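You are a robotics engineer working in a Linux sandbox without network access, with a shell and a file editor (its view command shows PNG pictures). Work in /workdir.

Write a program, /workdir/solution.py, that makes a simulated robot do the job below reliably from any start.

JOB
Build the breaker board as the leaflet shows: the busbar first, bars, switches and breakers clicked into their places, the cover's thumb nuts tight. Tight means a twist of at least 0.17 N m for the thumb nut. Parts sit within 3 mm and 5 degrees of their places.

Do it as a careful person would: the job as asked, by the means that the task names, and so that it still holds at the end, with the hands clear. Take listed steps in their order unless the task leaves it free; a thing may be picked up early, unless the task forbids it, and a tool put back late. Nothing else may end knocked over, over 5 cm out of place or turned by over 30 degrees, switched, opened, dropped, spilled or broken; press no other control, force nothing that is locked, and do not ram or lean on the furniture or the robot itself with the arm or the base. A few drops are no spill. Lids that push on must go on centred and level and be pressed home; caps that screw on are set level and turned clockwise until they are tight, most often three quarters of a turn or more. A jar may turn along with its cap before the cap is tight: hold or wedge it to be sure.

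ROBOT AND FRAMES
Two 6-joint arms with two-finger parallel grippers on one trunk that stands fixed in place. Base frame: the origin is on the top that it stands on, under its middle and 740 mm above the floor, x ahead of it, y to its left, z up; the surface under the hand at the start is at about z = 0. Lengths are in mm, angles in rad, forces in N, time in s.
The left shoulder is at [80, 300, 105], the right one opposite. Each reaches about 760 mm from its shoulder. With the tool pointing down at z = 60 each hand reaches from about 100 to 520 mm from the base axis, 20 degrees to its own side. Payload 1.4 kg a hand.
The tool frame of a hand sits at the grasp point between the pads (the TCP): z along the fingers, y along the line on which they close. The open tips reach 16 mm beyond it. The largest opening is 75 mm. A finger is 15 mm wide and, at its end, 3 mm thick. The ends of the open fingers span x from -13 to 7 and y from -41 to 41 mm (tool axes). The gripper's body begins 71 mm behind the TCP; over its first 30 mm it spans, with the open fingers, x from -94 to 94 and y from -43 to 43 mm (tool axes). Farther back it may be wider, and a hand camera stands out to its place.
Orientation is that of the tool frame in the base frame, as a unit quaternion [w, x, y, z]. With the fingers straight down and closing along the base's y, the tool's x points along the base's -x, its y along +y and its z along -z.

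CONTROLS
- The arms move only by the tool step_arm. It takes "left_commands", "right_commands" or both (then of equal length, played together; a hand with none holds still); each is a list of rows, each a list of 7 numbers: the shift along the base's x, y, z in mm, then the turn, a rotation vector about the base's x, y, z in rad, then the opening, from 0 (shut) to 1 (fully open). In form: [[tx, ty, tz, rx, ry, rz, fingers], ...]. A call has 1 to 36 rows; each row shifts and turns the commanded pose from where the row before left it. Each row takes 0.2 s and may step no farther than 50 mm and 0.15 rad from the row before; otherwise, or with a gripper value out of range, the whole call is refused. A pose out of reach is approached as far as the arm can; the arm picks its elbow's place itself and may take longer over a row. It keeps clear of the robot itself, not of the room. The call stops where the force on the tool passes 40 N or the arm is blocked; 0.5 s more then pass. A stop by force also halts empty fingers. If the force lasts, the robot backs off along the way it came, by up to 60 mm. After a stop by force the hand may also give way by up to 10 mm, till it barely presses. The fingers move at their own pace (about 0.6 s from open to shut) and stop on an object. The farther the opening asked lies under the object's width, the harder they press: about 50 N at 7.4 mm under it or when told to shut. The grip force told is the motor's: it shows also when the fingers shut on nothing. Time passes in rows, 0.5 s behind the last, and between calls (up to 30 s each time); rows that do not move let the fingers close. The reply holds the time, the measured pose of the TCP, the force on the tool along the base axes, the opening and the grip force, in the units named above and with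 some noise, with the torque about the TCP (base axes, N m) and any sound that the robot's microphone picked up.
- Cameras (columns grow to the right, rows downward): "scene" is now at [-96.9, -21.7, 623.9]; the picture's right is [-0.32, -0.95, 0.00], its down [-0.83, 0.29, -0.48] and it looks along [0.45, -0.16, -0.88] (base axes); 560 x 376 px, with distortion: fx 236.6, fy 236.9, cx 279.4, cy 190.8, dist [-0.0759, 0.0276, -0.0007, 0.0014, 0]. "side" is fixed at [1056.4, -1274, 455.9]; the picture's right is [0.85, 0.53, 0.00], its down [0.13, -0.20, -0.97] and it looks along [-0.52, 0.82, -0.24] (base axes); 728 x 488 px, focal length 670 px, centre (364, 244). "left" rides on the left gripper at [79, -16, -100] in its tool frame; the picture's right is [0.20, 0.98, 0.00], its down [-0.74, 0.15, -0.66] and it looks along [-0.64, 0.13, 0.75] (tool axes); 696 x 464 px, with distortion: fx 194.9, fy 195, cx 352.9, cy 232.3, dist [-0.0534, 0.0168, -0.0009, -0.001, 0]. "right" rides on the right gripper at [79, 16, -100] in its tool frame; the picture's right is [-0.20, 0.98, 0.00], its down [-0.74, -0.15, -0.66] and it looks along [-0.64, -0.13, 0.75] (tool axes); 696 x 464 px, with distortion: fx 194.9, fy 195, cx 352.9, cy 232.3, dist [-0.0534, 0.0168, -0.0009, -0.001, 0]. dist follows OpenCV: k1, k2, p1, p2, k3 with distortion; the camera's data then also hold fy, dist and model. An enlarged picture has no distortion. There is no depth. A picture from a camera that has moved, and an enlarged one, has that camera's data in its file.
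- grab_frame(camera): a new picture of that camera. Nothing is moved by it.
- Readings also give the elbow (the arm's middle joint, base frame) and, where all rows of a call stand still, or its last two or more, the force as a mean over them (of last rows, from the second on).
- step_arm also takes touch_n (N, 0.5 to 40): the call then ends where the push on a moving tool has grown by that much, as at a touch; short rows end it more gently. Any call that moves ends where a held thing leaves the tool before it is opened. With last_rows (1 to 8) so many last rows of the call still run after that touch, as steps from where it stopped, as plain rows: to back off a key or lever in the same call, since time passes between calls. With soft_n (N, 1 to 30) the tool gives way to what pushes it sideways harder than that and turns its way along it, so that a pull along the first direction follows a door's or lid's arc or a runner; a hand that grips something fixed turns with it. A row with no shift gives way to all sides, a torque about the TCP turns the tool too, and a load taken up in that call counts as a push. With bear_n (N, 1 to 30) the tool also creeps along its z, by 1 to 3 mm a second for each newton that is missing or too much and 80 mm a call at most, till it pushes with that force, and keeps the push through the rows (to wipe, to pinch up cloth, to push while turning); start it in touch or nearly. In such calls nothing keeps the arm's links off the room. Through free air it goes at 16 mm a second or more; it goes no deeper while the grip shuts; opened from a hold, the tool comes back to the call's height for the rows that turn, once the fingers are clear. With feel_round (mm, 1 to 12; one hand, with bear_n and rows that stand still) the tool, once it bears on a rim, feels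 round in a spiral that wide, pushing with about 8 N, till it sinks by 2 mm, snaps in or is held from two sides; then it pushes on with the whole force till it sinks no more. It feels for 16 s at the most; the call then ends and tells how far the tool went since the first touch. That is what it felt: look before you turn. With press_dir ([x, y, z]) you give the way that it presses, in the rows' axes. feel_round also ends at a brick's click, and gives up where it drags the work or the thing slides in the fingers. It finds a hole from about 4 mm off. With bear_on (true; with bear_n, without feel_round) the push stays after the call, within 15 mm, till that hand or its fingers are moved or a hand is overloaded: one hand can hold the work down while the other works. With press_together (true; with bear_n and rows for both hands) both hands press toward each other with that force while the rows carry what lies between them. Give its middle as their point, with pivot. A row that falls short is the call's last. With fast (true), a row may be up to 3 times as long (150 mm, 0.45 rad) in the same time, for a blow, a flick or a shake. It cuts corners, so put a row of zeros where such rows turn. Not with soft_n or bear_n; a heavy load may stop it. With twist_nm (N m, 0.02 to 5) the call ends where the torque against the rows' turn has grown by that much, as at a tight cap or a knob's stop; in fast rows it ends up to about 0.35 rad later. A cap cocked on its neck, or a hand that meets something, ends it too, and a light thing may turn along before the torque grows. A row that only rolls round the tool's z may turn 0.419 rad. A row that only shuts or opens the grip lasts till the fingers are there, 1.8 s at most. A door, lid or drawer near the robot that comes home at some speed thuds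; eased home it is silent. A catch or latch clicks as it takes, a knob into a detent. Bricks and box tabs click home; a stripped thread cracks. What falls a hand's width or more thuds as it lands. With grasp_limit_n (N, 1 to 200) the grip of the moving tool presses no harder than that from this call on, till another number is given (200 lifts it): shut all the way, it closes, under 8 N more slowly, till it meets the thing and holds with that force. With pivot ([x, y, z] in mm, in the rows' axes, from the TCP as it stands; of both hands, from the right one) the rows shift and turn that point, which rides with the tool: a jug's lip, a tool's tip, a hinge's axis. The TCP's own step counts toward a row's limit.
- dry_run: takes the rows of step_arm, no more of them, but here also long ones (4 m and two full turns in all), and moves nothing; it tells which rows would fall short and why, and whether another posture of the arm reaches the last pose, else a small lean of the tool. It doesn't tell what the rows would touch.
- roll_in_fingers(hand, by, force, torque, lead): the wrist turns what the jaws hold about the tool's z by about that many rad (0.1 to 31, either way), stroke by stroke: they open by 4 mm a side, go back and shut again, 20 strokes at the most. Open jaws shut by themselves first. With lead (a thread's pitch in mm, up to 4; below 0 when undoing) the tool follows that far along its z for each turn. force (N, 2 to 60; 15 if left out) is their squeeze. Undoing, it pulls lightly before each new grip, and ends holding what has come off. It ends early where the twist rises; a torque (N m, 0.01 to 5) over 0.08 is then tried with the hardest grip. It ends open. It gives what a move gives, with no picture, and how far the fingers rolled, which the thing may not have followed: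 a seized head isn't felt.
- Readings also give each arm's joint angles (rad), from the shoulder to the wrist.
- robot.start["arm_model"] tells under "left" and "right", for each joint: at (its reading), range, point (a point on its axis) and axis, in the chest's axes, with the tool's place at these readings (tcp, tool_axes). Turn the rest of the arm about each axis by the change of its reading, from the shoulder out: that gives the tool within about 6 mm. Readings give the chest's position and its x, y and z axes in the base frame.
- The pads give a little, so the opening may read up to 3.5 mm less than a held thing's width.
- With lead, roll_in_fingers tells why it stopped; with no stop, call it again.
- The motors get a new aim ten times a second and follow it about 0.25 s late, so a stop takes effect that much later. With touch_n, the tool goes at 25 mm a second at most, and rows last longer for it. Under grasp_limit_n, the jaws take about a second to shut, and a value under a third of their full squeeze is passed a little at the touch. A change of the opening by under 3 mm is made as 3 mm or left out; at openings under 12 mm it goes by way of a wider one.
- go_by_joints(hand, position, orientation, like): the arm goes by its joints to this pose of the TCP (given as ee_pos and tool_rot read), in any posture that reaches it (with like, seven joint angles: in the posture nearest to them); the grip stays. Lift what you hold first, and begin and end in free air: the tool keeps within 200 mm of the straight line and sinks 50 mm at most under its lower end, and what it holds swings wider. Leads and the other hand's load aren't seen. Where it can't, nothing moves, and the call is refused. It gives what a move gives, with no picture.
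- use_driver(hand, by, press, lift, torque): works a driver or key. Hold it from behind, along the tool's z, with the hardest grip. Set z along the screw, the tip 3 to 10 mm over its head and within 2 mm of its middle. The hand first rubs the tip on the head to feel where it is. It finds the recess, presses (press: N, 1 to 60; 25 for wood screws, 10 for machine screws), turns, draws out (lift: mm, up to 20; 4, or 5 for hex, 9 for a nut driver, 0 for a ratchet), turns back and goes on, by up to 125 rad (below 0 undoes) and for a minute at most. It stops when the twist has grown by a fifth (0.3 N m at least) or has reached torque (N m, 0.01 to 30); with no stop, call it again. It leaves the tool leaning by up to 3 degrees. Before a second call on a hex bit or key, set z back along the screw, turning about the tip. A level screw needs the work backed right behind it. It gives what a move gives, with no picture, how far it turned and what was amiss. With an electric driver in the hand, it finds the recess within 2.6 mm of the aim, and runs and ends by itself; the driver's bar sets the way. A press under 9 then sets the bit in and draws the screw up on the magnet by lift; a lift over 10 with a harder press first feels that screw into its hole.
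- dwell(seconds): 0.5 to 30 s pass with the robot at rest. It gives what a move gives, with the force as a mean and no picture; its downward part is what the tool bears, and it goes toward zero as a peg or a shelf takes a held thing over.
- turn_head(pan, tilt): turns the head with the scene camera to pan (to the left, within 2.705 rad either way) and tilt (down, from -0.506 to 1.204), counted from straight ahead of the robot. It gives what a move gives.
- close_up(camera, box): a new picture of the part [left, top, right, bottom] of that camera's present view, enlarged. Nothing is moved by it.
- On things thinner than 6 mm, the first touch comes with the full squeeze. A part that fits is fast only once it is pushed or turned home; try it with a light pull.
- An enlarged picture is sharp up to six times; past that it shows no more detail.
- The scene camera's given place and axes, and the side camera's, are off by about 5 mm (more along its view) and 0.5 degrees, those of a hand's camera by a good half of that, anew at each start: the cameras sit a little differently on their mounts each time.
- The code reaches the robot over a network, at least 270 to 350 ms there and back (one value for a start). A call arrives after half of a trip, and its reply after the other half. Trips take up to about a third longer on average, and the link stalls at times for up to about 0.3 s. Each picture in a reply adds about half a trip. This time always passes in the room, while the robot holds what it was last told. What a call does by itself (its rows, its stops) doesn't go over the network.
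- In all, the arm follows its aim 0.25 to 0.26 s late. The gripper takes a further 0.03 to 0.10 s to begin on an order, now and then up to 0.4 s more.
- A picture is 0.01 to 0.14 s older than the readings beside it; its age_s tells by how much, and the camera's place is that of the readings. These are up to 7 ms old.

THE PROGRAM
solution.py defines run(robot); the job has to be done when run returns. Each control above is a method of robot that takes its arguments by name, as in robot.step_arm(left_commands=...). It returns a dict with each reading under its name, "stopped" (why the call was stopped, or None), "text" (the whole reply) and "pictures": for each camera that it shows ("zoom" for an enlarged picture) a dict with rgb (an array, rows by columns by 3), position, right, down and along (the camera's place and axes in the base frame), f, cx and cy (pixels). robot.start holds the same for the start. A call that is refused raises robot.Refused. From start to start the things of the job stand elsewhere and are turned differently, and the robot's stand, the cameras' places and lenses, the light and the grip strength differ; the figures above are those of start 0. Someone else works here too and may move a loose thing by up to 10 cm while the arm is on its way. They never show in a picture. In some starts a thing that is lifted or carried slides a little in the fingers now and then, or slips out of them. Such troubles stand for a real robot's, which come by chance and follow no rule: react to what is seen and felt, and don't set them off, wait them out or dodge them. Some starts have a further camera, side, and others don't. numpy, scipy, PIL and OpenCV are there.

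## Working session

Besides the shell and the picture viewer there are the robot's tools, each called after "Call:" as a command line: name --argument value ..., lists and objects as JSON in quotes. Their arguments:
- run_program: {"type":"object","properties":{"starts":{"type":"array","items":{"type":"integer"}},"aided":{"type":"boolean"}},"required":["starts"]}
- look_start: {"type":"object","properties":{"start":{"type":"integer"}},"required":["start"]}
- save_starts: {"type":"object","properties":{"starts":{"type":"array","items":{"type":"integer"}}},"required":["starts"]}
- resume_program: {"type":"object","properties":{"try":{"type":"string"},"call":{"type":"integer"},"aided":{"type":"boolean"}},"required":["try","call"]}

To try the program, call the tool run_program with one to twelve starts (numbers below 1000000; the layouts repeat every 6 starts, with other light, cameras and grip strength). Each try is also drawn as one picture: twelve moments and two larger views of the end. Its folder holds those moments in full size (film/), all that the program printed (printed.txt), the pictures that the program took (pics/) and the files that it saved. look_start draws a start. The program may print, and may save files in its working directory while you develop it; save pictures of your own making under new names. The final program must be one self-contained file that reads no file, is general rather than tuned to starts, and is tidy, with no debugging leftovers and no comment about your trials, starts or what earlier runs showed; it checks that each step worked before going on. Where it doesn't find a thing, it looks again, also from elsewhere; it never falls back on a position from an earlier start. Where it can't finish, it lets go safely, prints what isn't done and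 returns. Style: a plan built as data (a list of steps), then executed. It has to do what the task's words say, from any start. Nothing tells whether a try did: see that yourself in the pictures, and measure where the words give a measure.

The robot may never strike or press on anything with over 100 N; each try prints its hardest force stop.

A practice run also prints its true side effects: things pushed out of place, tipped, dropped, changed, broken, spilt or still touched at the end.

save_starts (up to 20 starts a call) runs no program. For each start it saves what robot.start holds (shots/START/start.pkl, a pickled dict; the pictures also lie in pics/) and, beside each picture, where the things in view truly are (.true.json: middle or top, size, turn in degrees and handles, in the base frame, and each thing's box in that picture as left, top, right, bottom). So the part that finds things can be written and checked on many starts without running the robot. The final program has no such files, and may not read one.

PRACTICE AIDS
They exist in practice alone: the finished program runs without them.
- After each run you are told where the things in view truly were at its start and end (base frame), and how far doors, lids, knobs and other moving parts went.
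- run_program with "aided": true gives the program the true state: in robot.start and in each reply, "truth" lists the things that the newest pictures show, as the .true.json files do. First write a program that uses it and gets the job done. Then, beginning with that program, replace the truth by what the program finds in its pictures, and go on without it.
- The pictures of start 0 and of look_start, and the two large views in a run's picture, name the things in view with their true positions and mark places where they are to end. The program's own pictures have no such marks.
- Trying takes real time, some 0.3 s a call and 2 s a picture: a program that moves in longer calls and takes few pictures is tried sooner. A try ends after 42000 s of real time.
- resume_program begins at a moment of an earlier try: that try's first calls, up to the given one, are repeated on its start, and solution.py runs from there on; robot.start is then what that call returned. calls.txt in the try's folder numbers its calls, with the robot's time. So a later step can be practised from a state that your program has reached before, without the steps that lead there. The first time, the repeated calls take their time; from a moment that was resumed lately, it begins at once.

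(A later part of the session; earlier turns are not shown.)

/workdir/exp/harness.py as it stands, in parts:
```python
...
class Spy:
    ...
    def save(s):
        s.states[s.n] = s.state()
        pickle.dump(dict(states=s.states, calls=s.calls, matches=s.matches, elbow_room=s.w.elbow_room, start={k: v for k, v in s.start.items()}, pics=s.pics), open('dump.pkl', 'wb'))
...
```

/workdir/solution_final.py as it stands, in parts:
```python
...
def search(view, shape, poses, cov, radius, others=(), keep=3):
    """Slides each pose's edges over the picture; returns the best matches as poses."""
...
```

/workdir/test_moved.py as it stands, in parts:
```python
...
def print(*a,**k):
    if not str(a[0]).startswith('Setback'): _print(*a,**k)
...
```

Call:
run_program --starts '[200,201,202,203,204,205,206,207,208,209,210,211]'

```text
start 200: the program ran to its end; ended at 1904 s after 1122 calls; force stops 0; side effects: none; picture: runs/049_start200/film.png
truly, at the start (base frame, mm): comb busbar middle [376.0, -443.0, 10.0], turned -40.0 degrees; breaker board cover middle [665.0, -325.0, 41.0], turned -51.0 degrees; blue neutral bar middle [430.0, -337.0, 10.0], turned -37.0 degrees; green earth bar middle [556.0, -447.0, 10.0], turned -52.0 degrees; black main switch middle [261.0, 43.0, 37.0], turned -41.0 degrees; orange safety switch middle [213.0, -216.0, 37.0], turned -62.0 degrees; red breaker middle [110.0, 21.0, 37.0], turned -65.0 degrees; yellow breaker middle [375.0, 37.0, 37.0], turned -46.0 degrees; yellow breaker middle [58.0, 90.0, 37.0], turned -66.0 degrees; blue breaker middle [153.0, -20.0, 37.0], turned -31.0 degrees; blue breaker middle [278.0, 195.0, 37.0], turned -63.0 degrees; green breaker middle [354.0, 105.0, 37.0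], turned -45.0 degrees; thumb nut middle [288.0, -248.0, 9.0], turned -64.0 degrees; thumb nut middle [353.0, -311.0, 9.0], turned -60.0 degrees; torch middle [297.0, 410.0, 22.0], turned -25.0 degrees; leaflet middle [638.0, 48.0, 133.0], turned -46.0 degrees
truly, at the end (base frame, mm): comb busbar middle [384.0, -181.0, 14.0], turned -45.0 degrees; breaker board cover middle [410.0, -155.0, 55.0], turned -45.0 degrees; blue neutral bar middle [421.0, -76.0, 28.0], turned -45.0 degrees; green earth bar middle [489.0, -144.0, 28.0], turned -45.0 degrees; black main switch middle [359.0, -105.0, 62.0], turned -45.0 degrees; orange safety switch middle [385.0, -130.0, 62.0], turned -45.0 degrees; red breaker middle [404.0, -149.0, 62.0], turned -45.0 degrees; yellow breaker middle [416.0, -162.0, 62.0], turned -45.0 degrees; yellow breaker middle [429.0, -175.0, 62.0], turned -45.0 degrees; blue breaker middle [442.0, -187.0, 62.0], turned -45.0 degrees; blue breaker middle [455.0, -200.0, 62.0], turned -45.0 degrees; green breaker middle [467.0, -213.0, 62.0], turned -45.0 degrees; thumb nut middle [294.0, -127.0, 86.0], turned -76.0 degrees; thumb nut middle [526.0, -184.0, 86.0], turned -131.0 degrees; torch middle [297.0, 410.0, 22.0], turned -25.0 degrees; leaflet middle [638.0, 48.0, 133.0], turned -46.0 degrees
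A nut is tight at 0.37 N m.
A nut is tight at 0.34 N m.
The board is built.

start 201: the program ran to its end; ended at 2173 s after 1199 calls; force stops 0; side effects: none; picture: runs/049_start201/film.png
truly, at the start (base frame, mm): comb busbar middle [418.0, -408.0, 10.0], turned -59.0 degrees; breaker board cover middle [700.0, -302.0, 41.0], turned -52.0 degrees; blue neutral bar middle [506.0, -327.0, 10.0], turned -72.0 degrees; green earth bar middle [575.0, -491.0, 10.0], turned -14.0 degrees; black main switch middle [353.0, 155.0, 37.0], turned -73.0 degrees; orange safety switch middle [176.0, -94.0, 37.0], turned -67.0 degrees; red breaker middle [133.0, 23.0, 37.0], turned -64.0 degrees; yellow breaker middle [402.0, 74.0, 37.0], turned -40.0 degrees; yellow breaker middle [84.0, -78.0, 37.0], turned -41.0 degrees; blue breaker middle [240.0, 24.0, 37.0], turned -28.0 degrees; blue breaker middle [120.0, 130.0, 37.0], turned -67.0 degrees; green breaker middle [202.0, 101.0, 37.0], turned -59.0 degrees; thumb nut middle [259.0, -195.0, 9.0], turned -23.0 degrees; thumb nut middle [280.0, -247.0, 9.0], turned -27.0 degrees; torch middle [297.0, 410.0, 22.0], turned -25.0 degrees; leaflet middle [656.0, 61.0, 133.0], turned -46.0 degrees
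truly, at the end (base frame, mm): comb busbar middle [384.0, -181.0, 14.0], turned -45.0 degrees; breaker board cover middle [410.0, -155.0, 55.0], turned -45.0 degrees; blue neutral bar middle [421.0, -76.0, 28.0], turned -45.0 degrees; black main switch middle [359.0, -105.0, 62.0], turned -45.0 degrees; orange safety switch middle [385.0, -130.0, 62.0], turned -45.0 degrees; red breaker middle [404.0, -149.0, 62.0], turned -45.0 degrees; yellow breaker middle [429.0, -175.0, 62.0], turned -45.0 degrees; yellow breaker middle [416.0, -162.0, 62.0], turned -45.0 degrees; blue breaker middle [442.0, -187.0, 62.0], turned -45.0 degrees; blue breaker middle [455.0, -200.0, 62.0], turned -45.0 degrees; green breaker middle [467.0, -213.0, 62.0], turned -45.0 degrees; thumb nut middle [526.0, -184.0, 86.0], turned -175.0 degrees; thumb nut middle [294.0, -127.0, 86.0], turned -32.0 degrees; torch middle [297.0, 410.0, 22.0], turned -25.0 degrees; leaflet middle [656.0, 61.0, 133.0], turned -46.0 degrees
A nut is tight at 0.34 N m.
A nut is tight at 0.34 N m.
The board is built.

start 202: the program ran to its end; ended at 2085 s after 1214 calls; force stops 0; side effects: none; picture: runs/049_start202/film.png
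truly, at the start (base frame, mm): comb busbar middle [410.0, -455.0, 10.0], turned -76.0 degrees; breaker board cover middle [675.0, -326.0, 41.0], turned -45.0 degrees; blue neutral bar middle [496.0, -322.0, 10.0], turned -52.0 degrees; green earth bar middle [567.0, -396.0, 10.0], turned -73.0 degrees; black main switch middle [302.0, 95.0, 37.0], turned -63.0 degrees; orange safety switch middle [176.0, -131.0, 37.0], turned -34.0 degrees; red breaker middle [117.0, 18.0, 37.0], turned -65.0 degrees; yellow breaker middle [347.0, 23.0, 37.0], turned -73.0 degrees; yellow breaker middle [67.0, 110.0, 37.0], turned -11.0 degrees; blue breaker middle [97.0, -111.0, 37.0], turned -46.0 degrees; blue breaker middle [166.0, -4.0, 37.0], turned -43.0 degrees; green breaker middle [213.0, 140.0, 37.0], turned -41.0 degrees; thumb nut middle [275.0, -78.0, 9.0], turned -57.0 degrees; thumb nut middle [297.0, -233.0, 9.0], turned -47.0 degrees; torch middle [297.0, 410.0, 22.0], turned -25.0 degrees; leaflet middle [700.0, -44.0, 133.0], turned -47.0 degrees
truly, at the end (base frame, mm): comb busbar middle [384.0, -181.0, 14.0], turned -45.0 degrees; breaker board cover middle [411.0, -155.0, 55.0], turned -45.0 degrees; blue neutral bar middle [421.0, -76.0, 28.0], turned -45.0 degrees; green earth bar middle [489.0, -144.0, 28.0], turned -45.0 degrees; black main switch middle [359.0, -105.0, 62.0], turned -45.0 degrees; orange safety switch middle [385.0, -130.0, 62.0], turned -45.0 degrees; red breaker middle [404.0, -149.0, 62.0], turned -45.0 degrees; yellow breaker middle [416.0, -162.0, 62.0], turned -45.0 degrees; yellow breaker middle [429.0, -175.0, 62.0], turned -45.0 degrees; blue breaker middle [455.0, -200.0, 62.0], turned -45.0 degrees; blue breaker middle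 [442.0, -187.0, 62.0], turned -45.0 degrees; green breaker middle [467.0, -213.0, 62.0], turned -45.0 degrees; thumb nut middle [526.0, -184.0, 86.0], turned -78.0 degrees; thumb nut middle [294.0, -127.0, 86.0], turned -4.0 degrees; torch middle [297.0, 410.0, 22.0], turned -25.0 degrees
Setback: a part has slipped out of the fingers.
A nut is tight at 0.38 N m.
A nut is tight at 0.34 N m.
The board is built.

start 203: the program ran to its end; ended at 2118 s after 1159 calls; force stops 0; side effects: none; picture: runs/049_start203/film.png
truly, at the start (base frame, mm): comb busbar middle [472.0, -414.0, 10.0], turned -22.0 degrees; breaker board cover middle [673.0, -363.0, 41.0], turned -47.0 degrees; blue neutral bar middle [502.0, -354.0, 10.0], turned -45.0 degrees; green earth bar middle [596.0, -449.0, 10.0], turned -49.0 degrees; black main switch middle [388.0, 103.0, 37.0], turned -14.0 degrees; orange safety switch middle [193.0, -221.0, 37.0], turned -75.0 degrees; red breaker middle [133.0, 12.0, 37.0], turned -58.0 degrees; yellow breaker middle [257.0, -43.0, 37.0], turned -45.0 degrees; yellow breaker middle [49.0, 95.0, 37.0], turned -30.0 degrees; blue breaker middle [189.0, -6.0, 37.0], turned -47.0 degrees; blue breaker middle [135.0, 103.0, 37.0], turned -60.0 degrees; green breaker middle [243.0, 146.0, 37.0], turned -74.0 degrees; thumb nut middle [302.0, -237.0, 9.0], turned -45.0 degrees; thumb nut middle [323.0, -296.0, 9.0], turned -54.0 degrees; torch middle [297.0, 410.0, 22.0], turned -25.0 degrees; leaflet middle [739.0, -100.0, 133.0], turned -49.0 degrees
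truly, at the end (base frame, mm): comb busbar middle [384.0, -182.0, 14.0], turned -45.0 degrees; breaker board cover middle [410.0, -155.0, 55.0], turned -45.0 degrees; blue neutral bar middle [421.0, -76.0, 28.0], turned -45.0 degrees; green earth bar middle [489.0, -144.0, 28.0], turned -45.0 degrees; black main switch middle [359.0, -105.0, 62.0], turned -45.0 degrees; orange safety switch middle [385.0, -130.0, 62.0], turned -45.0 degrees; red breaker middle [404.0, -149.0, 62.0], turned -45.0 degrees; yellow breaker middle [416.0, -162.0, 62.0], turned -45.0 degrees; yellow breaker middle [429.0, -175.0, 62.0], turned -45.0 degrees; blue breaker middle [442.0, -187.0, 62.0], turned -45.0 degrees; blue breaker middle [455.0, -200.0, 62.0], turned -45.0 degrees; green breaker middle [467.0, -213.0, 62.0], turned -45.0 degrees; thumb nut middle [526.0, -184.0, 86.0], turned -101.0 degrees; thumb nut middle [294.0, -127.0, 86.0], turned -50.0 degrees; torch middle [297.0, 410.0, 22.0], turned -25.0 degrees
A nut is tight at 0.34 N m.
A nut is tight at 0.33 N m.
The board is built.

start 204: the program ran to its end; ended at 993 s after 603 calls; force stops 0; side effects: none; picture: runs/049_start204/film.png
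truly, at the start (base frame, mm): comb busbar middle [437.0, -408.0, 10.0], turned -21.0 degrees; breaker board cover middle [661.0, -305.0, 41.0], turned -43.0 degrees; blue neutral bar middle [491.0, -336.0, 10.0], turned -57.0 degrees; green earth bar middle [594.0, -419.0, 10.0], turned -34.0 degrees; black main switch middle [326.0, 147.0, 37.0], turned -11.0 degrees; orange safety switch middle [213.0, -238.0, 37.0], turned -66.0 degrees; red breaker middle [219.0, -54.0, 37.0], turned -54.0 degrees; yellow breaker middle [360.0, 1.0, 37.0], turned -58.0 degrees; yellow breaker middle [123.0, 44.0, 37.0], turned -71.0 degrees; blue breaker middle [126.0, -107.0, 37.0], turned -72.0 degrees; blue breaker middle [220.0, 194.0, 37.0], turned -43.0 degrees; green breaker middle [335.0, 50.0, 37.0], turned -49.0 degrees; thumb nut middle [300.0, -280.0, 9.0], turned -62.0 degrees; thumb nut middle [367.0, -284.0, 9.0], turned -48.0 degrees; torch middle [297.0, 410.0, 22.0], turned -25.0 degrees; leaflet middle [639.0, 34.0, 133.0], turned -44.0 degrees
truly, at the end (base frame, mm): comb busbar middle [384.0, -182.0, 14.0], turned -45.0 degrees; breaker board cover middle [661.0, -305.0, 41.0], turned -43.0 degrees; blue neutral bar middle [482.0, -339.0, 6.0], turned -62.0 degrees; green earth bar middle [594.0, -419.0, 10.0], turned -34.0 degrees; black main switch middle [326.0, 147.0, 37.0], turned -11.0 degrees; orange safety switch middle [213.0, -238.0, 37.0], turned -66.0 degrees; red breaker middle [219.0, -54.0, 37.0], turned -54.0 degrees; yellow breaker middle [360.0, 1.0, 37.0], turned -58.0 degrees; yellow breaker middle [123.0, 44.0, 37.0], turned -71.0 degrees; blue breaker middle [126.0, -107.0, 37.0], turned -72.0 degrees; blue breaker middle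 [220.0, 194.0, 37.0], turned -43.0 degrees; green breaker middle [335.0, 50.0, 37.0], turned -49.0 degrees; thumb nut middle [300.0, -280.0, 9.0], turned -62.0 degrees; thumb nut middle [367.0, -284.0, 9.0], turned -48.0 degrees; torch middle [297.0, 410.0, 22.0], turned -25.0 degrees; leaflet middle [639.0, 34.0, 133.0], turned -44.0 degrees
Setback: a part has slipped out of the fingers.
Setback: the blue neutral bar is not where it was.
Setback: no blue neutral bar is in sight.
Setback: no blue neutral bar is in sight.
Setback: no blue neutral bar is in sight.
Setback: no blue neutral bar is in sight.
Setback: the blue neutral bar is not where it was.
Setback: no blue neutral bar is in sight.
Not done, since no blue neutral bar is in sight: blue neutral bar, green earth bar, black main switch, orange safety switch, red breaker, yellow breaker, yellow breaker, blue breaker, blue breaker, green breaker, cover, thumb nut, thumb nut

start 205: the program ran to its end; ended at 1697 s after 967 calls; force stops 0; side effects: none; picture: runs/049_start205/film.png
truly, at the start (base frame, mm): comb busbar middle [339.0, -476.0, 10.0], turned -59.0 degrees; breaker board cover middle [636.0, -340.0, 41.0], turned -42.0 degrees; blue neutral bar middle [468.0, -399.0, 10.0], turned -45.0 degrees; green earth bar middle [534.0, -513.0, 10.0], turned -39.0 degrees; black main switch middle [251.0, 72.0, 37.0], turned -30.0 degrees; orange safety switch middle [128.0, -158.0, 37.0], turned -37.0 degrees; red breaker middle [36.0, -86.0, 37.0], turned -53.0 degrees; yellow breaker middle [200.0, -57.0, 37.0], turned -27.0 degrees; yellow breaker middle [59.0, 113.0, 37.0], turned -73.0 degrees; blue breaker middle [240.0, -100.0, 37.0], turned -28.0 degrees;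 blue breaker middle [111.0, -2.0, 37.0], turned -29.0 degrees; green breaker middle [184.0, 124.0, 37.0], turned -67.0 degrees; thumb nut middle [266.0, -270.0, 9.0], turned -37.0 degrees; thumb nut middle [320.0, -323.0, 9.0], turned -39.0 degrees; torch middle [262.0, 375.0, 22.0], turned -25.0 degrees; leaflet middle [648.0, -26.0, 133.0], turned -46.0 degrees
truly, at the end (base frame, mm): comb busbar middle [349.0, -218.0, 14.0], turned -45.0 degrees; breaker board cover middle [375.0, -190.0, 55.0], turned -45.0 degrees; blue neutral bar middle [386.0, -112.0, 28.0], turned -45.0 degrees; green earth bar middle [454.0, -180.0, 28.0], turned -45.0 degrees; black main switch middle [324.0, -140.0, 62.0], turned -45.0 degrees; orange safety switch middle [349.0, -165.0, 62.0], turned -45.0 degrees; red breaker middle [368.0, -185.0, 62.0], turned -45.0 degrees; yellow breaker middle [381.0, -197.0, 62.0], turned -45.0 degrees; yellow breaker middle [394.0, -210.0, 62.0], turned -45.0 degrees; blue breaker middle [419.0, -235.0, 62.0], turned -45.0 degrees; blue breaker middle [407.0, -223.0, 62.0], turned -45.0 degrees; green breaker middle [432.0, -248.0, 62.0], turned -45.0 degrees; thumb nut middle [491.0, -219.0, 86.0], turned -161.0 degrees; thumb nut middle [259.0, -163.0, 86.0], turned -131.0 degrees; torch middle [262.0, 375.0, 22.0], turned -25.0 degrees; leaflet middle [648.0, -26.0, 133.0], turned -46.0 degrees
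A nut is tight at 0.39 N m.
A nut is tight at 0.35 N m.
The board is built.

start 206: the program ran to its end; ended at 1833 s after 1073 calls; force stops 0; side effects: none; picture: runs/049_start206/film.png
truly, at the start (base frame, mm): comb busbar middle [376.0, -443.0, 10.0], turned -40.0 degrees; breaker board cover middle [665.0, -325.0, 41.0], turned -51.0 degrees; blue neutral bar middle [430.0, -337.0, 10.0], turned -37.0 degrees; green earth bar middle [556.0, -447.0, 10.0], turned -52.0 degrees; black main switch middle [261.0, 43.0, 37.0], turned -41.0 degrees; orange safety switch middle [213.0, -216.0, 37.0], turned -62.0 degrees; red breaker middle [110.0, 21.0, 37.0], turned -65.0 degrees; yellow breaker middle [375.0, 37.0, 37.0], turned -46.0 degrees; yellow breaker middle [58.0, 90.0, 37.0], turned -66.0 degrees; blue breaker middle [153.0, -20.0, 37.0], turned -31.0 degrees; blue breaker middle [278.0, 195.0, 37.0], turned -63.0 degrees; green breaker middle [354.0, 105.0, 37.0], turned -45.0 degrees; thumb nut middle [288.0, -248.0, 9.0], turned -64.0 degrees; thumb nut middle [353.0, -311.0, 9.0], turned -60.0 degrees; torch middle [297.0, 410.0, 22.0], turned -25.0 degrees; leaflet middle [638.0, 48.0, 133.0], turned -46.0 degrees
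truly, at the end (base frame, mm): comb busbar middle [384.0, -182.0, 14.0], turned -45.0 degrees; breaker board cover middle [411.0, -155.0, 55.0], turned -45.0 degrees; blue neutral bar middle [421.0, -76.0, 28.0], turned -45.0 degrees; green earth bar middle [489.0, -144.0, 28.0], turned -45.0 degrees; black main switch middle [359.0, -105.0, 62.0], turned -44.0 degrees; orange safety switch middle [385.0, -130.0, 62.0], turned -45.0 degrees; red breaker middle [404.0, -149.0, 62.0], turned -45.0 degrees; yellow breaker middle [416.0, -162.0, 62.0], turned -45.0 degrees; yellow breaker middle [429.0, -175.0, 62.0], turned -45.0 degrees; blue breaker middle [442.0, -187.0, 62.0], turned -45.0 degrees; blue breaker middle [455.0, -200.0, 62.0], turned -45.0 degrees; green breaker middle [467.0, -213.0, 62.0], turned -45.0 degrees; thumb nut middle [526.0, -184.0, 86.0], turned -128.0 degrees; thumb nut middle [294.0, -127.0, 86.0], turned -44.0 degrees; torch middle [297.0, 410.0, 22.0], turned -25.0 degrees; leaflet middle [638.0, 48.0, 133.0], turned -46.0 degrees
A nut is tight at 0.33 N m.
A nut is tight at 0.35 N m.
The board is built.

start 207: the program ran to its end; ended at 2373 s after 1287 calls; force stops 0; side effects: none; picture: runs/049_start207/film.png
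truly, at the start (base frame, mm): comb busbar middle [418.0, -408.0, 10.0], turned -59.0 degrees; breaker board cover middle [700.0, -302.0, 41.0], turned -52.0 degrees; blue neutral bar middle [506.0, -327.0, 10.0], turned -72.0 degrees; green earth bar middle [575.0, -491.0, 10.0], turned -14.0 degrees; black main switch middle [353.0, 155.0, 37.0], turned -73.0 degrees; orange safety switch middle [176.0, -94.0, 37.0], turned -67.0 degrees; red breaker middle [133.0, 23.0, 37.0], turned -64.0 degrees; yellow breaker middle [402.0, 74.0, 37.0], turned -40.0 degrees; yellow breaker middle [84.0, -78.0, 37.0], turned -41.0 degrees; blue breaker middle [240.0, 24.0, 37.0], turned -28.0 degrees; blue breaker middle [120.0, 130.0, 37.0], turned -67.0 degrees; green breaker middle [202.0, 101.0, 37.0], turned -59.0 degrees; thumb nut middle [259.0, -195.0, 9.0], turned -23.0 degrees; thumb nut middle [280.0, -247.0, 9.0], turned -27.0 degrees; torch middle [297.0, 410.0, 22.0], turned -25.0 degrees; leaflet middle [656.0, 61.0, 133.0], turned -46.0 degrees
truly, at the end (base frame, mm): comb busbar middle [384.0, -182.0, 14.0], turned -45.0 degrees; breaker board cover middle [410.0, -155.0, 55.0], turned -45.0 degrees; blue neutral bar middle [421.0, -76.0, 28.0], turned -45.0 degrees; green earth bar middle [489.0, -144.0, 28.0], turned -46.0 degrees; black main switch middle [359.0, -105.0, 62.0], turned -45.0 degrees; orange safety switch middle [385.0, -130.0, 62.0], turned -45.0 degrees; red breaker middle [404.0, -149.0, 62.0], turned -45.0 degrees; yellow breaker middle [416.0, -162.0, 62.0], turned -45.0 degrees; yellow breaker middle [429.0, -175.0, 62.0], turned -45.0 degrees; blue breaker middle [442.0, -187.0, 62.0], turned -45.0 degrees; blue breaker middle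 [455.0, -200.0, 62.0], turned -45.0 degrees; green breaker middle [467.0, -213.0, 62.0], turned -45.0 degrees; thumb nut middle [526.0, -184.0, 86.0], turned -168.0 degrees; thumb nut middle [294.0, -127.0, 86.0], turned -31.0 degrees; torch middle [297.0, 410.0, 22.0], turned -25.0 degrees; leaflet middle [656.0, 61.0, 133.0], turned -46.0 degrees
Setback: a part has slipped out of the fingers.
Setback: a part has slipped out of the fingers.
A nut is tight at 0.33 N m.
A nut is tight at 0.36 N m.
The board is built.

start 208: the program ran to its end; ended at 2168 s after 1204 calls; force stops 0; side effects: none; picture: runs/049_start208/film.png
truly, at the start (base frame, mm): comb busbar middle [410.0, -455.0, 10.0], turned -76.0 degrees; breaker board cover middle [675.0, -326.0, 41.0], turned -45.0 degrees; blue neutral bar middle [496.0, -322.0, 10.0], turned -52.0 degrees; green earth bar middle [567.0, -396.0, 10.0], turned -73.0 degrees; black main switch middle [302.0, 95.0, 37.0], turned -63.0 degrees; orange safety switch middle [176.0, -131.0, 37.0], turned -34.0 degrees; red breaker middle [117.0, 18.0, 37.0], turned -65.0 degrees; yellow breaker middle [347.0, 23.0, 37.0], turned -73.0 degrees; yellow breaker middle [67.0, 110.0, 37.0], turned -11.0 degrees; blue breaker middle [97.0, -111.0, 37.0], turned -46.0 degrees; blue breaker middle [166.0, -4.0, 37.0], turned -43.0 degrees; green breaker middle [213.0, 140.0, 37.0], turned -41.0 degrees; thumb nut middle [275.0, -78.0, 9.0], turned -57.0 degrees; thumb nut middle [297.0, -233.0, 9.0], turned -47.0 degrees; torch middle [297.0, 410.0, 22.0], turned -25.0 degrees; leaflet middle [700.0, -44.0, 133.0], turned -47.0 degrees
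truly, at the end (base frame, mm): comb busbar middle [384.0, -181.0, 14.0], turned -45.0 degrees; breaker board cover middle [411.0, -155.0, 55.0], turned -45.0 degrees; blue neutral bar middle [421.0, -76.0, 28.0], turned -45.0 degrees; green earth bar middle [489.0, -144.0, 28.0], turned -45.0 degrees; black main switch middle [359.0, -105.0, 62.0], turned -45.0 degrees; orange safety switch middle [385.0, -130.0, 62.0], turned -45.0 degrees; red breaker middle [404.0, -149.0, 62.0], turned -45.0 degrees; yellow breaker middle [429.0, -175.0, 62.0], turned -45.0 degrees; yellow breaker middle [416.0, -162.0, 62.0], turned -45.0 degrees; blue breaker middle [455.0, -200.0, 62.0], turned -45.0 degrees; blue breaker middle [442.0, -187.0, 62.0], turned -45.0 degrees; green breaker middle [467.0, -213.0, 62.0], turned -45.0 degrees; thumb nut middle [526.0, -184.0, 86.0], turned -71.0 degrees; thumb nut middle [294.0, -127.0, 86.0], turned -132.0 degrees; torch middle [297.0, 410.0, 22.0], turned -25.0 degrees
Setback: a part has slipped out of the fingers.
A nut is tight at 0.34 N m.
A nut is tight at 0.33 N m.
The board is built.

start 209: the program ran to its end; ended at 1993 s after 1087 calls; force stops 0; side effects: none; picture: runs/049_start209/film.png
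truly, at the start (base frame, mm): comb busbar middle [472.0, -414.0, 10.0], turned -22.0 degrees; breaker board cover middle [673.0, -363.0, 41.0], turned -47.0 degrees; blue neutral bar middle [502.0, -354.0, 10.0], turned -45.0 degrees; green earth bar middle [596.0, -449.0, 10.0], turned -49.0 degrees; black main switch middle [388.0, 103.0, 37.0], turned -14.0 degrees; orange safety switch middle [193.0, -221.0, 37.0], turned -75.0 degrees; red breaker middle [133.0, 12.0, 37.0], turned -58.0 degrees; yellow breaker middle [257.0, -43.0, 37.0], turned -45.0 degrees; yellow breaker middle [49.0, 95.0, 37.0], turned -30.0 degrees; blue breaker middle [189.0, -6.0, 37.0], turned -47.0 degrees; blue breaker middle [135.0, 103.0, 37.0], turned -60.0 degrees; green breaker middle [243.0, 146.0, 37.0], turned -74.0 degrees; thumb nut middle [302.0, -237.0, 9.0], turned -45.0 degrees; thumb nut middle [323.0, -296.0, 9.0], turned -54.0 degrees; torch middle [297.0, 410.0, 22.0], turned -25.0 degrees; leaflet middle [739.0, -100.0, 133.0], turned -49.0 degrees
truly, at the end (base frame, mm): comb busbar middle [384.0, -181.0, 14.0], turned -45.0 degrees; breaker board cover middle [411.0, -155.0, 55.0], turned -45.0 degrees; blue neutral bar middle [421.0, -76.0, 28.0], turned -45.0 degrees; green earth bar middle [489.0, -144.0, 28.0], turned -45.0 degrees; black main switch middle [359.0, -105.0, 62.0], turned -45.0 degrees; orange safety switch middle [385.0, -130.0, 62.0], turned -45.0 degrees; red breaker middle [404.0, -149.0, 62.0], turned -45.0 degrees; yellow breaker middle [416.0, -162.0, 62.0], turned -45.0 degrees; yellow breaker middle [429.0, -175.0, 62.0], turned -45.0 degrees; blue breaker middle [442.0, -187.0, 62.0], turned -45.0 degrees; blue breaker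 middle [455.0, -200.0, 62.0], turned -45.0 degrees; green breaker middle [467.0, -213.0, 62.0], turned -45.0 degrees; thumb nut middle [526.0, -184.0, 86.0], turned -118.0 degrees; thumb nut middle [294.0, -127.0, 86.0], turned -35.0 degrees; torch middle [297.0, 410.0, 22.0], turned -25.0 degrees
Setback: the hand does not reach there.
A nut is tight at 0.36 N m.
A nut is tight at 0.35 N m.
The board is built.

start 210: the program ran to its end; ended at 2036 s after 1135 calls; force stops 0; side effects: none; picture: runs/049_start210/film.png
truly, at the start (base frame, mm): comb busbar middle [437.0, -408.0, 10.0], turned -21.0 degrees; breaker board cover middle [661.0, -305.0, 41.0], turned -43.0 degrees; blue neutral bar middle [491.0, -336.0, 10.0], turned -57.0 degrees; green earth bar middle [594.0, -419.0, 10.0], turned -34.0 degrees; black main switch middle [326.0, 147.0, 37.0], turned -11.0 degrees; orange safety switch middle [213.0, -238.0, 37.0], turned -66.0 degrees; red breaker middle [219.0, -54.0, 37.0], turned -54.0 degrees; yellow breaker middle [360.0, 1.0, 37.0], turned -58.0 degrees; yellow breaker middle [123.0, 44.0, 37.0], turned -71.0 degrees; blue breaker middle [126.0, -107.0, 37.0], turned -72.0 degrees; blue breaker middle [220.0, 194.0, 37.0], turned -43.0 degrees; green breaker middle [335.0, 50.0, 37.0], turned -49.0 degrees; thumb nut middle [300.0, -280.0, 9.0], turned -62.0 degrees; thumb nut middle [367.0, -284.0, 9.0], turned -48.0 degrees; torch middle [297.0, 410.0, 22.0], turned -25.0 degrees; leaflet middle [639.0, 34.0, 133.0], turned -44.0 degrees
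truly, at the end (base frame, mm): comb busbar middle [384.0, -181.0, 14.0], turned -45.0 degrees; breaker board cover middle [411.0, -155.0, 55.0], turned -45.0 degrees; blue neutral bar middle [421.0, -76.0, 28.0], turned -45.0 degrees; green earth bar middle [489.0, -144.0, 28.0], turned -45.0 degrees; black main switch middle [359.0, -105.0, 62.0], turned -45.0 degrees; orange safety switch middle [385.0, -130.0, 62.0], turned -45.0 degrees; red breaker middle [404.0, -149.0, 62.0], turned -45.0 degrees; yellow breaker middle [416.0, -162.0, 62.0], turned -45.0 degrees; yellow breaker middle [429.0, -175.0, 62.0], turned -45.0 degrees; blue breaker middle [442.0, -187.0, 62.0], turned -45.0 degrees; blue breaker middle [455.0, -200.0, 62.0], turned -45.0 degrees; green breaker middle [467.0, -213.0, 62.0], turned -45.0 degrees; thumb nut middle [294.0, -127.0, 86.0], turned -42.0 degrees; thumb nut middle [526.0, -184.0, 86.0], turned 165.0 degrees; torch middle [297.0, 410.0, 22.0], turned -25.0 degrees; leaflet middle [639.0, 34.0, 133.0], turned -44.0 degrees
Setback: a part has slipped out of the fingers.
Setback: a part has slipped out of the fingers.
A nut is tight at 0.33 N m.
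A nut is tight at 0.34 N m.
The board is built.

start 211: the program ran to its end; ended at 1780 s after 1012 calls; force stops 0; side effects: none; picture: runs/049_start211/film.png
truly, at the start (base frame, mm): comb busbar middle [339.0, -476.0, 10.0], turned -59.0 degrees; breaker board cover middle [636.0, -340.0, 41.0], turned -42.0 degrees; blue neutral bar middle [468.0, -399.0, 10.0], turned -45.0 degrees; green earth bar middle [534.0, -513.0, 10.0], turned -39.0 degrees; black main switch middle [251.0, 72.0, 37.0], turned -30.0 degrees; orange safety switch middle [128.0, -158.0, 37.0], turned -37.0 degrees; red breaker middle [36.0, -86.0, 37.0], turned -53.0 degrees; yellow breaker middle [200.0, -57.0, 37.0], turned -27.0 degrees; yellow breaker middle [59.0, 113.0, 37.0], turned -73.0 degrees; blue breaker middle [240.0, -100.0, 37.0], turned -28.0 degrees; blue breaker middle [111.0, -2.0, 37.0], turned -29.0 degrees; green breaker middle [184.0, 124.0, 37.0], turned -67.0 degrees; thumb nut middle [266.0, -270.0, 9.0], turned -37.0 degrees; thumb nut middle [320.0, -323.0, 9.0], turned -39.0 degrees; torch middle [262.0, 375.0, 22.0], turned -25.0 degrees; leaflet middle [648.0, -26.0, 133.0], turned -46.0 degrees
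truly, at the end (base frame, mm): comb busbar middle [348.0, -217.0, 14.0], turned -45.0 degrees; breaker board cover middle [375.0, -190.0, 55.0], turned -45.0 degrees; blue neutral bar middle [386.0, -112.0, 28.0], turned -45.0 degrees; green earth bar middle [454.0, -180.0, 28.0], turned -45.0 degrees; black main switch middle [324.0, -140.0, 62.0], turned -46.0 degrees; orange safety switch middle [349.0, -165.0, 62.0], turned -45.0 degrees; red breaker middle [368.0, -185.0, 62.0], turned -45.0 degrees; yellow breaker middle [381.0, -197.0, 62.0], turned -45.0 degrees; yellow breaker middle [394.0, -210.0, 62.0], turned -45.0 degrees; blue breaker middle [419.0, -235.0, 62.0], turned -45.0 degrees; blue breaker middle [407.0, -223.0, 62.0], turned -45.0 degrees; green breaker middle [432.0, -248.0, 62.0], turned -45.0 degrees; thumb nut middle [491.0, -219.0, 86.0], turned -161.0 degrees; thumb nut middle [259.0, -163.0, 86.0], turned -154.0 degrees; torch middle [262.0, 375.0, 22.0], turned -25.0 degrees; leaflet middle [648.0, -26.0, 133.0], turned -46.0 degrees
A nut is tight at 0.34 N m.
A nut is tight at 0.33 N m.
The board is built.
```

View /workdir/runs/049_start201/film.png

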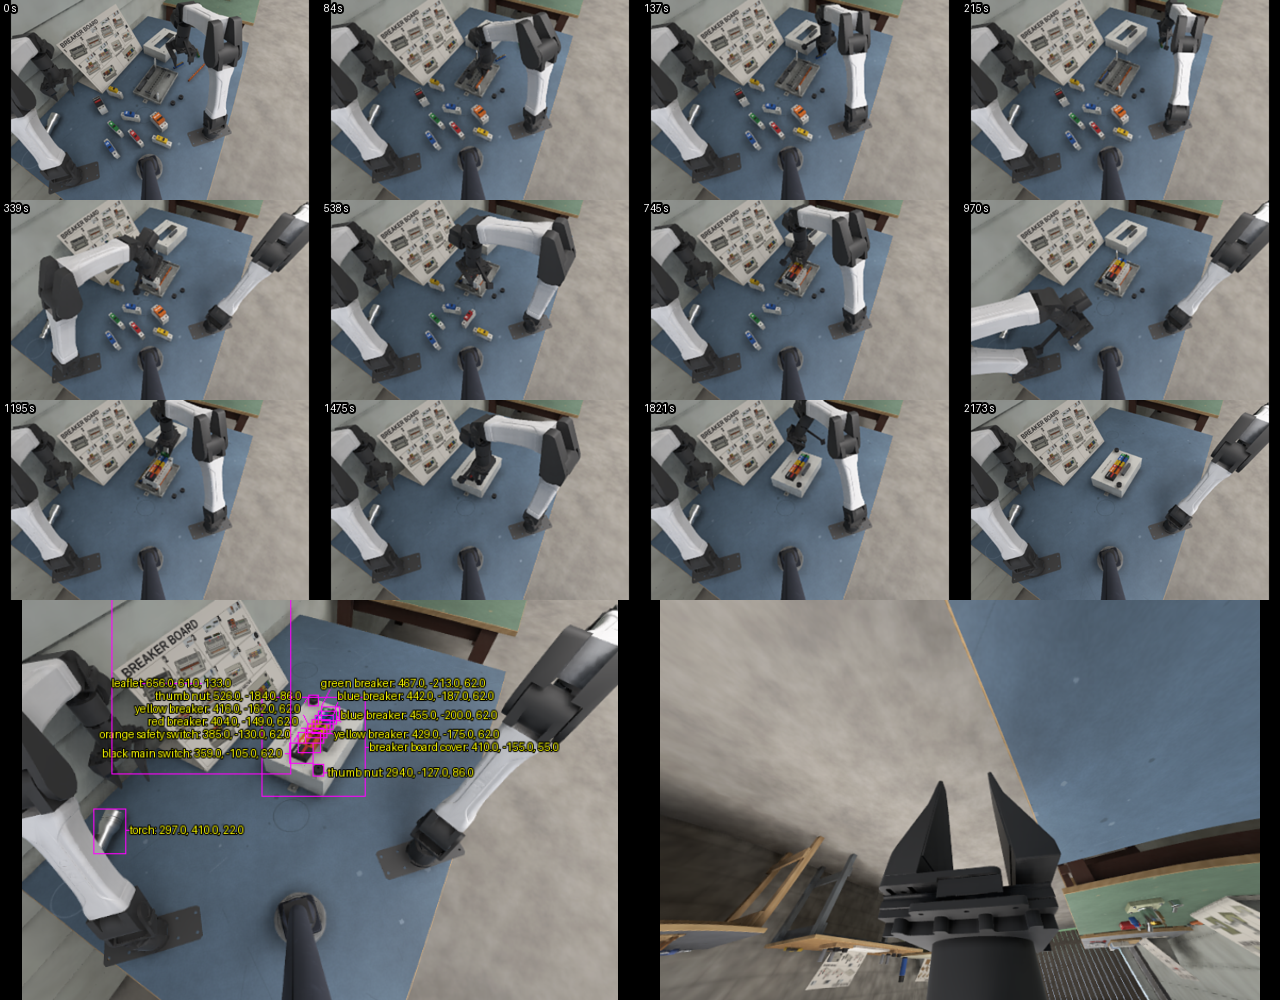

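```bash
cd /workdir; sed -n 55,110p runs/049_start204/calls.txt | awk '{printf "%s:%s ", $1, substr($4,1,5)}'; echo; ls runs/049_start204/pics | grep png | sed -n 38,75p | tr '\n' ' '; cat src/c_models.py | sed -n 1,112p | grep -n -A14 -E "def (bar_shape|busbar_shape|nut_shape)"
```

```text
55:step_ 56:step_ 57:step_ 58:step_ 59:grab_ 60:close 61:close 62:step_ 63:step_ 64:step_ 65:step_ 66:step_ 67:grab_ 68:close 69:close 70:step_ 71:step_ 72:grab_ 73:close 74:close 75:step_ 76:grab_ 77:close 78:step_ 79:step_ 80:grab_ 81:close 82:step_ 83:step_ 84:step_ 85:step_ 86:grab_ 87:close 88:step_ 89:step_ 90:step_ 91:step_ 92:turn_ 93:grab_ 94:close 95:close 96:close 97:close 98:close 99:close 100:close 101:close 102:close 103:turn_ 104:grab_ 105:close 106:close 107:close 108:close 109:close 110:close 
069_right.png 070_zoom.png 072_zoom.png 079_right.png 080_zoom.png 081_zoom.png 085_right.png 086_zoom.png 087_zoom.png 089_right.png 091_zoom.png 094_right.png 095_zoom.png 101_right.png 102_zoom.png 110_scene.png 111_zoom.png 112_zoom.png 113_zoom.png 114_zoom.png 115_zoom.png 116_zoom.png 117_zoom.png 118_zoom.png 119_zoom.png 122_scene.png 123_zoom.png 124_zoom.png 125_zoom.png 126_zoom.png 127_zoom.png 128_zoom.png 129_zoom.png 130_zoom.png 131_zoom.png 133_scene.png 134_zoom.png 135_zoom.png 47:def bar_shape(colour):
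48-    screws = [rod(k * SCREW_PITCH, 0, 2.7, (18.6, 19.9), SCREW) for k in range(-3, 4)]
49-    base = box(38.1, 6.1, (0, 12.6), finish(PAINT[colour], gloss=1.7), 1)
50-    return Shape([base, box(34.2, 3.95, (12.6, 18.6), BRASS, 0.3), *screws], 1.5)
51-
52-
53:def busbar_shape():
54-    teeth = [box((x - 4, x + 4), 0.8, (14, 19.8), COPPER) for x in (np.arange(10) - 4.5) * PITCH]
55-    return Shape([box(88, 3.5, (0, 14), finish(PAINT['orange'], gloss=1.7), 1.1), *teeth], 2.0)
56-
57-
58-def cover_shape():
59-    solids = [box(39.7, (-54.5, -40.5), (64, 81.5), (105, 105, 105), 1.5)]
60-    for a in (-1, 1):
61-        solids += [box(120, (a * 23.25, a * 85), (61, 64), WHITE), box((a * 91.2, a * 120), 85, (61, 64), WHITE),
62-                   box(120, (a * 82, a * 85), (0.5, 64), WHITE), box((a * 117, a * 120), 85, (0.5, 64), WHITE),
63-                   box(117, (a * 81.9, a * 82), (0.5, 61), SHADE), box((a * 116.9, a * 117), 82, (0.5, 61), SHADE),
64-                   rod(*a * POST, 4, (64, 64.05), SLOT)]
65-    return Shape(solids, 3.0)
66-
67-
68:def nut_shape():
69-    """A twelve-sided knob on a collar, with two of its flats across y."""
70-    angles = (np.arange(12) + 0.5) * math.tau / 12
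71-    ring = lambda radius, z: [(radius * math.cos(a), radius * math.sin(a), z) for a in angles]
72-    knob = Solid(ring(12.38, 4.4) + ring(12.38, 16.7) + ring(11.4, 17.85), MATT)
73-    return Shape([knob, rod(0, 0, 7.9, (0, 4.4), MATT), rod(0, 0, 3.3, (17.85, 17.9), (15, 15, 15))], 1.2)
74-
75-
76-def leaflet_shape():
77-    panel = [(x, y + t, z) for x in (-210, 210) for y, z in ((-96, 0), (38, 265)) for t in (0, 3)]
78-    return Shape([Solid(panel, WHITE), box(210, (-93, 96), (0, 2), GREY)], 8.0)
79-
80-
81-def stand_shape():
82-    """The head's pole and the feet of both arms, in the base frame."""
```

```bash
cd /workdir && grep -c . runs/049_start201/calls.txt && python3 - <<'E'
from PIL import Image
import glob,json,numpy as np
def files(run): return sorted(glob.glob(f'runs/{run}/pics/*.png'),key=lambda f:int(f.split('/')[-1].split('_')[0]))
fs=files('049_start204'); 
names=[f.split('/')[-1] for f in fs]; print(names[70:130])
pick=[f for f in fs if f.endswith('102_zoom.png')]
later=[i for i,f in enumerate(fs) if int(f.split('/')[-1][:3])>135 and 'right' in f]
print([names[i] for i in later[:12]])
pick+=[fs[later[0]],fs[later[0]+1]]
# 201: a hand picture of the board after both bars are in (about 480 s)
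gs=files('049_start201'); r=[f for f in gs if 'right' in f.split('/')[-1]]
pick.append(r[len(r)*30//100])
W=Image.new('RGB',(1392,928))
for k,f in enumerate(pick): W.paste(Image.open(f).convert('RGB').resize((696,464)),(696*(k%2),464*(k//2)))
W.save('pics/v.png'); print(pick)
E
```

```text
1199
['130_zoom.png', '131_zoom.png', '133_scene.png', '134_zoom.png', '135_zoom.png', '136_zoom.png', '137_zoom.png', '138_zoom.png', '139_zoom.png', '140_zoom.png', '141_zoom.png', '142_zoom.png', '145_right.png', '146_zoom.png', '147_zoom.png', '148_zoom.png', '149_zoom.png', '150_zoom.png', '151_zoom.png', '152_zoom.png', '153_zoom.png', '154_zoom.png', '157_right.png', '158_zoom.png', '164_scene.png', '165_zoom.png', '166_zoom.png', '167_zoom.png', '168_zoom.png', '169_zoom.png', '170_zoom.png', '171_zoom.png', '172_zoom.png', '173_zoom.png', '176_scene.png', '177_zoom.png', '178_zoom.png', '179_zoom.png', '180_zoom.png', '181_zoom.png', '182_zoom.png', '183_zoom.png', '184_zoom.png', '185_zoom.png', '187_scene.png', '188_zoom.png', '189_zoom.png', '190_zoom.png', '191_zoom.png', '192_zoom.png', '193_zoom.png', '194_zoom.png', '195_zoom.png', '196_zoom.png', '199_right.png', '200_zoom.png', '201_zoom.png', '202_zoom.png', '203_zoom.png', '204_zoom.png']
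['145_right.png', '157_right.png', '199_right.png', '225_right.png', '237_right.png', '286_right.png', '312_right.png', '323_right.png', '372_right.png', '397_right.png', '409_right.png', '458_right.png']
['runs/049_start204/pics/102_zoom.png', 'runs/049_start204/pics/145_right.png', 'runs/049_start204/pics/146_zoom.png', 'runs/049_start201/pics/384_right.png']
```

View /workdir/pics/v.png

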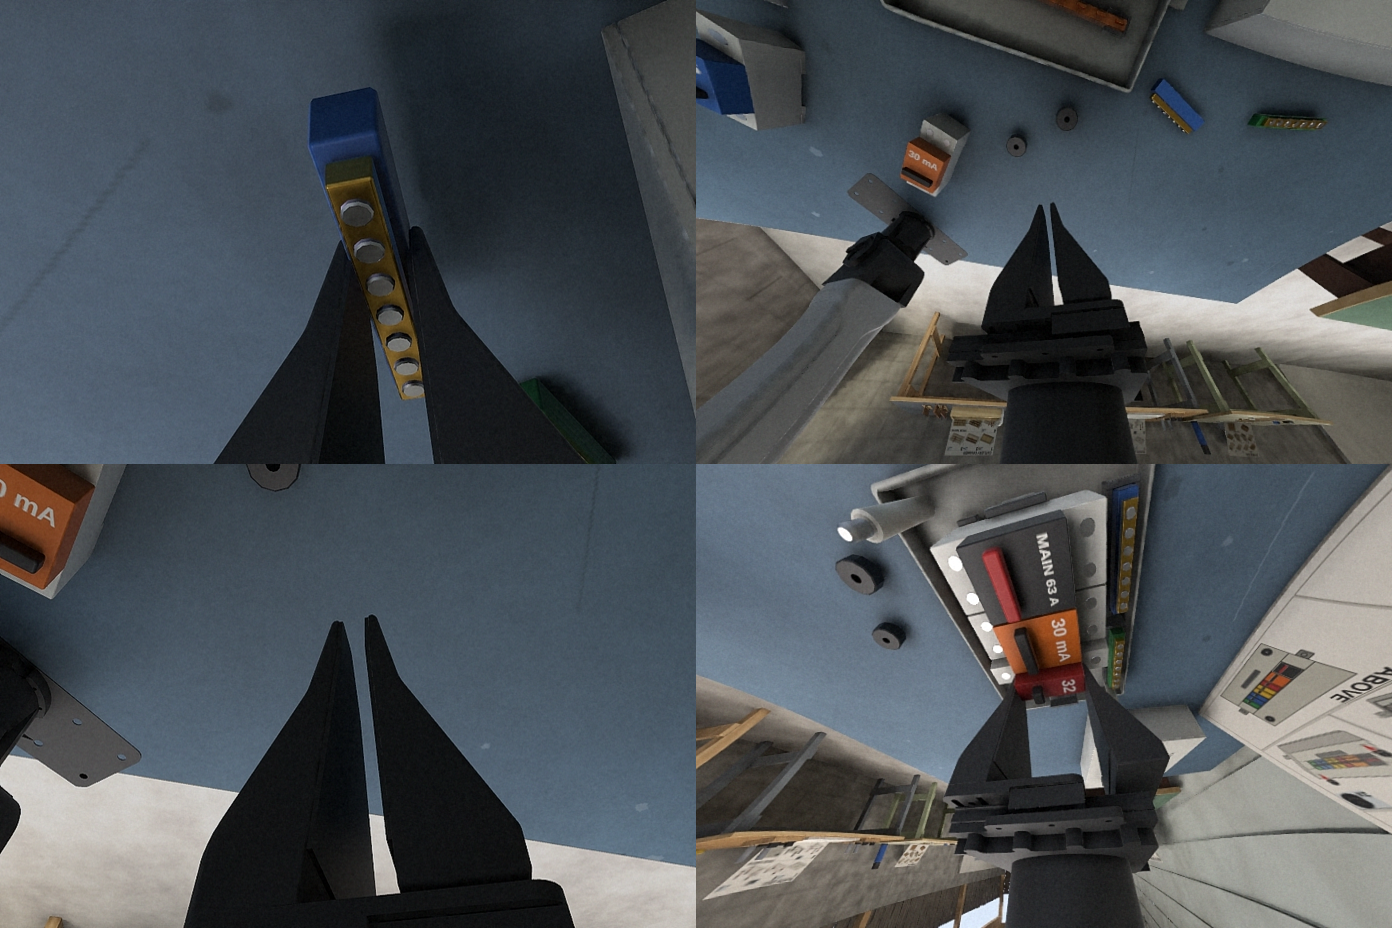

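```bash
cd /workdir; python3 - <<'E'
import glob,re,collections
moves=collections.Counter(); slips=collections.Counter(); n=0; ex=[]
for f in sorted(glob.glob('runs/0[234]*/log.txt')):
    if '/043_' in f and 0: continue
    n+=1; last=None; prev=[]
    for l in open(f):
        m=re.search(r'MOVE (.*?) \[',l)
        if m: last=m[1].split()[-1]; moves[last]+=1; prev=[]
        elif 'truth' not in l and 'match' not in l: prev.append(l.strip()[:60])
        if 'TROUBLE' in l and ('slipped' in l or 'not come up' in l or 'not seen in the fingers' in l or 'does not sit well' in l):
            slips[last,l.split('TROUBLE')[1].strip()[-22:]]+=1
            if last in('bar','busbar','nut'): ex.append((f[5:17],last,l.strip()[:70],prev[-3:-1]))
print(n,dict(moves)); print(dict(slips))
for e in ex: print(e)
E
```

```text
90 {'bar': 188, 'switch': 207, 'breaker': 665, 'cover': 98, 'nut': 106, 'busbar': 73}
{('cover', 'ped out of the fingers'): 4, ('breaker', 'ped out of the fingers'): 15, ('bar', 'it well in the fingers'): 4, ('switch', 'ped out of the fingers'): 12}
('028_start35/', 'bar', '[208] TROUBLE the green earth bar does not sit well in the fingers', ['[189]    travel right [ 538. -412.   56.] height 0 spare 1 m', '[204]   at grasp [-1.1  0.6 -0.9  0.1 -1.   0. ] [0.5 0.1 5.'])
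('028_start36/', 'bar', '[143] TROUBLE the green earth bar does not sit well in the fingers', ['[124]    travel right [ 566. -405.   65.] height 145 spare 1', '[139]   at grasp [ 1.2 -0.9  1.5 -0.6  0.3  0. ] [-2.  -0.5 '])
('028_start41/', 'bar', '[152] TROUBLE the green earth bar does not sit well in the fingers', ['[144]    ! step_arm stopped in row 2 (right hand): the force', '[148]   at grasp [-8.1  4.6 -0.9 -1.4 -1.   0.1] [-0.5  0.9 '])
('041_start77/', 'bar', '[175] TROUBLE the green earth bar does not sit well in the fingers', ['[156]    travel right [ 529. -413.   56.] height 0 spare 1 m', '[171]   at grasp [-1.   1.  -0.6 -0.4 -0.6  0.1] [0.6 0.1 5.'])
```

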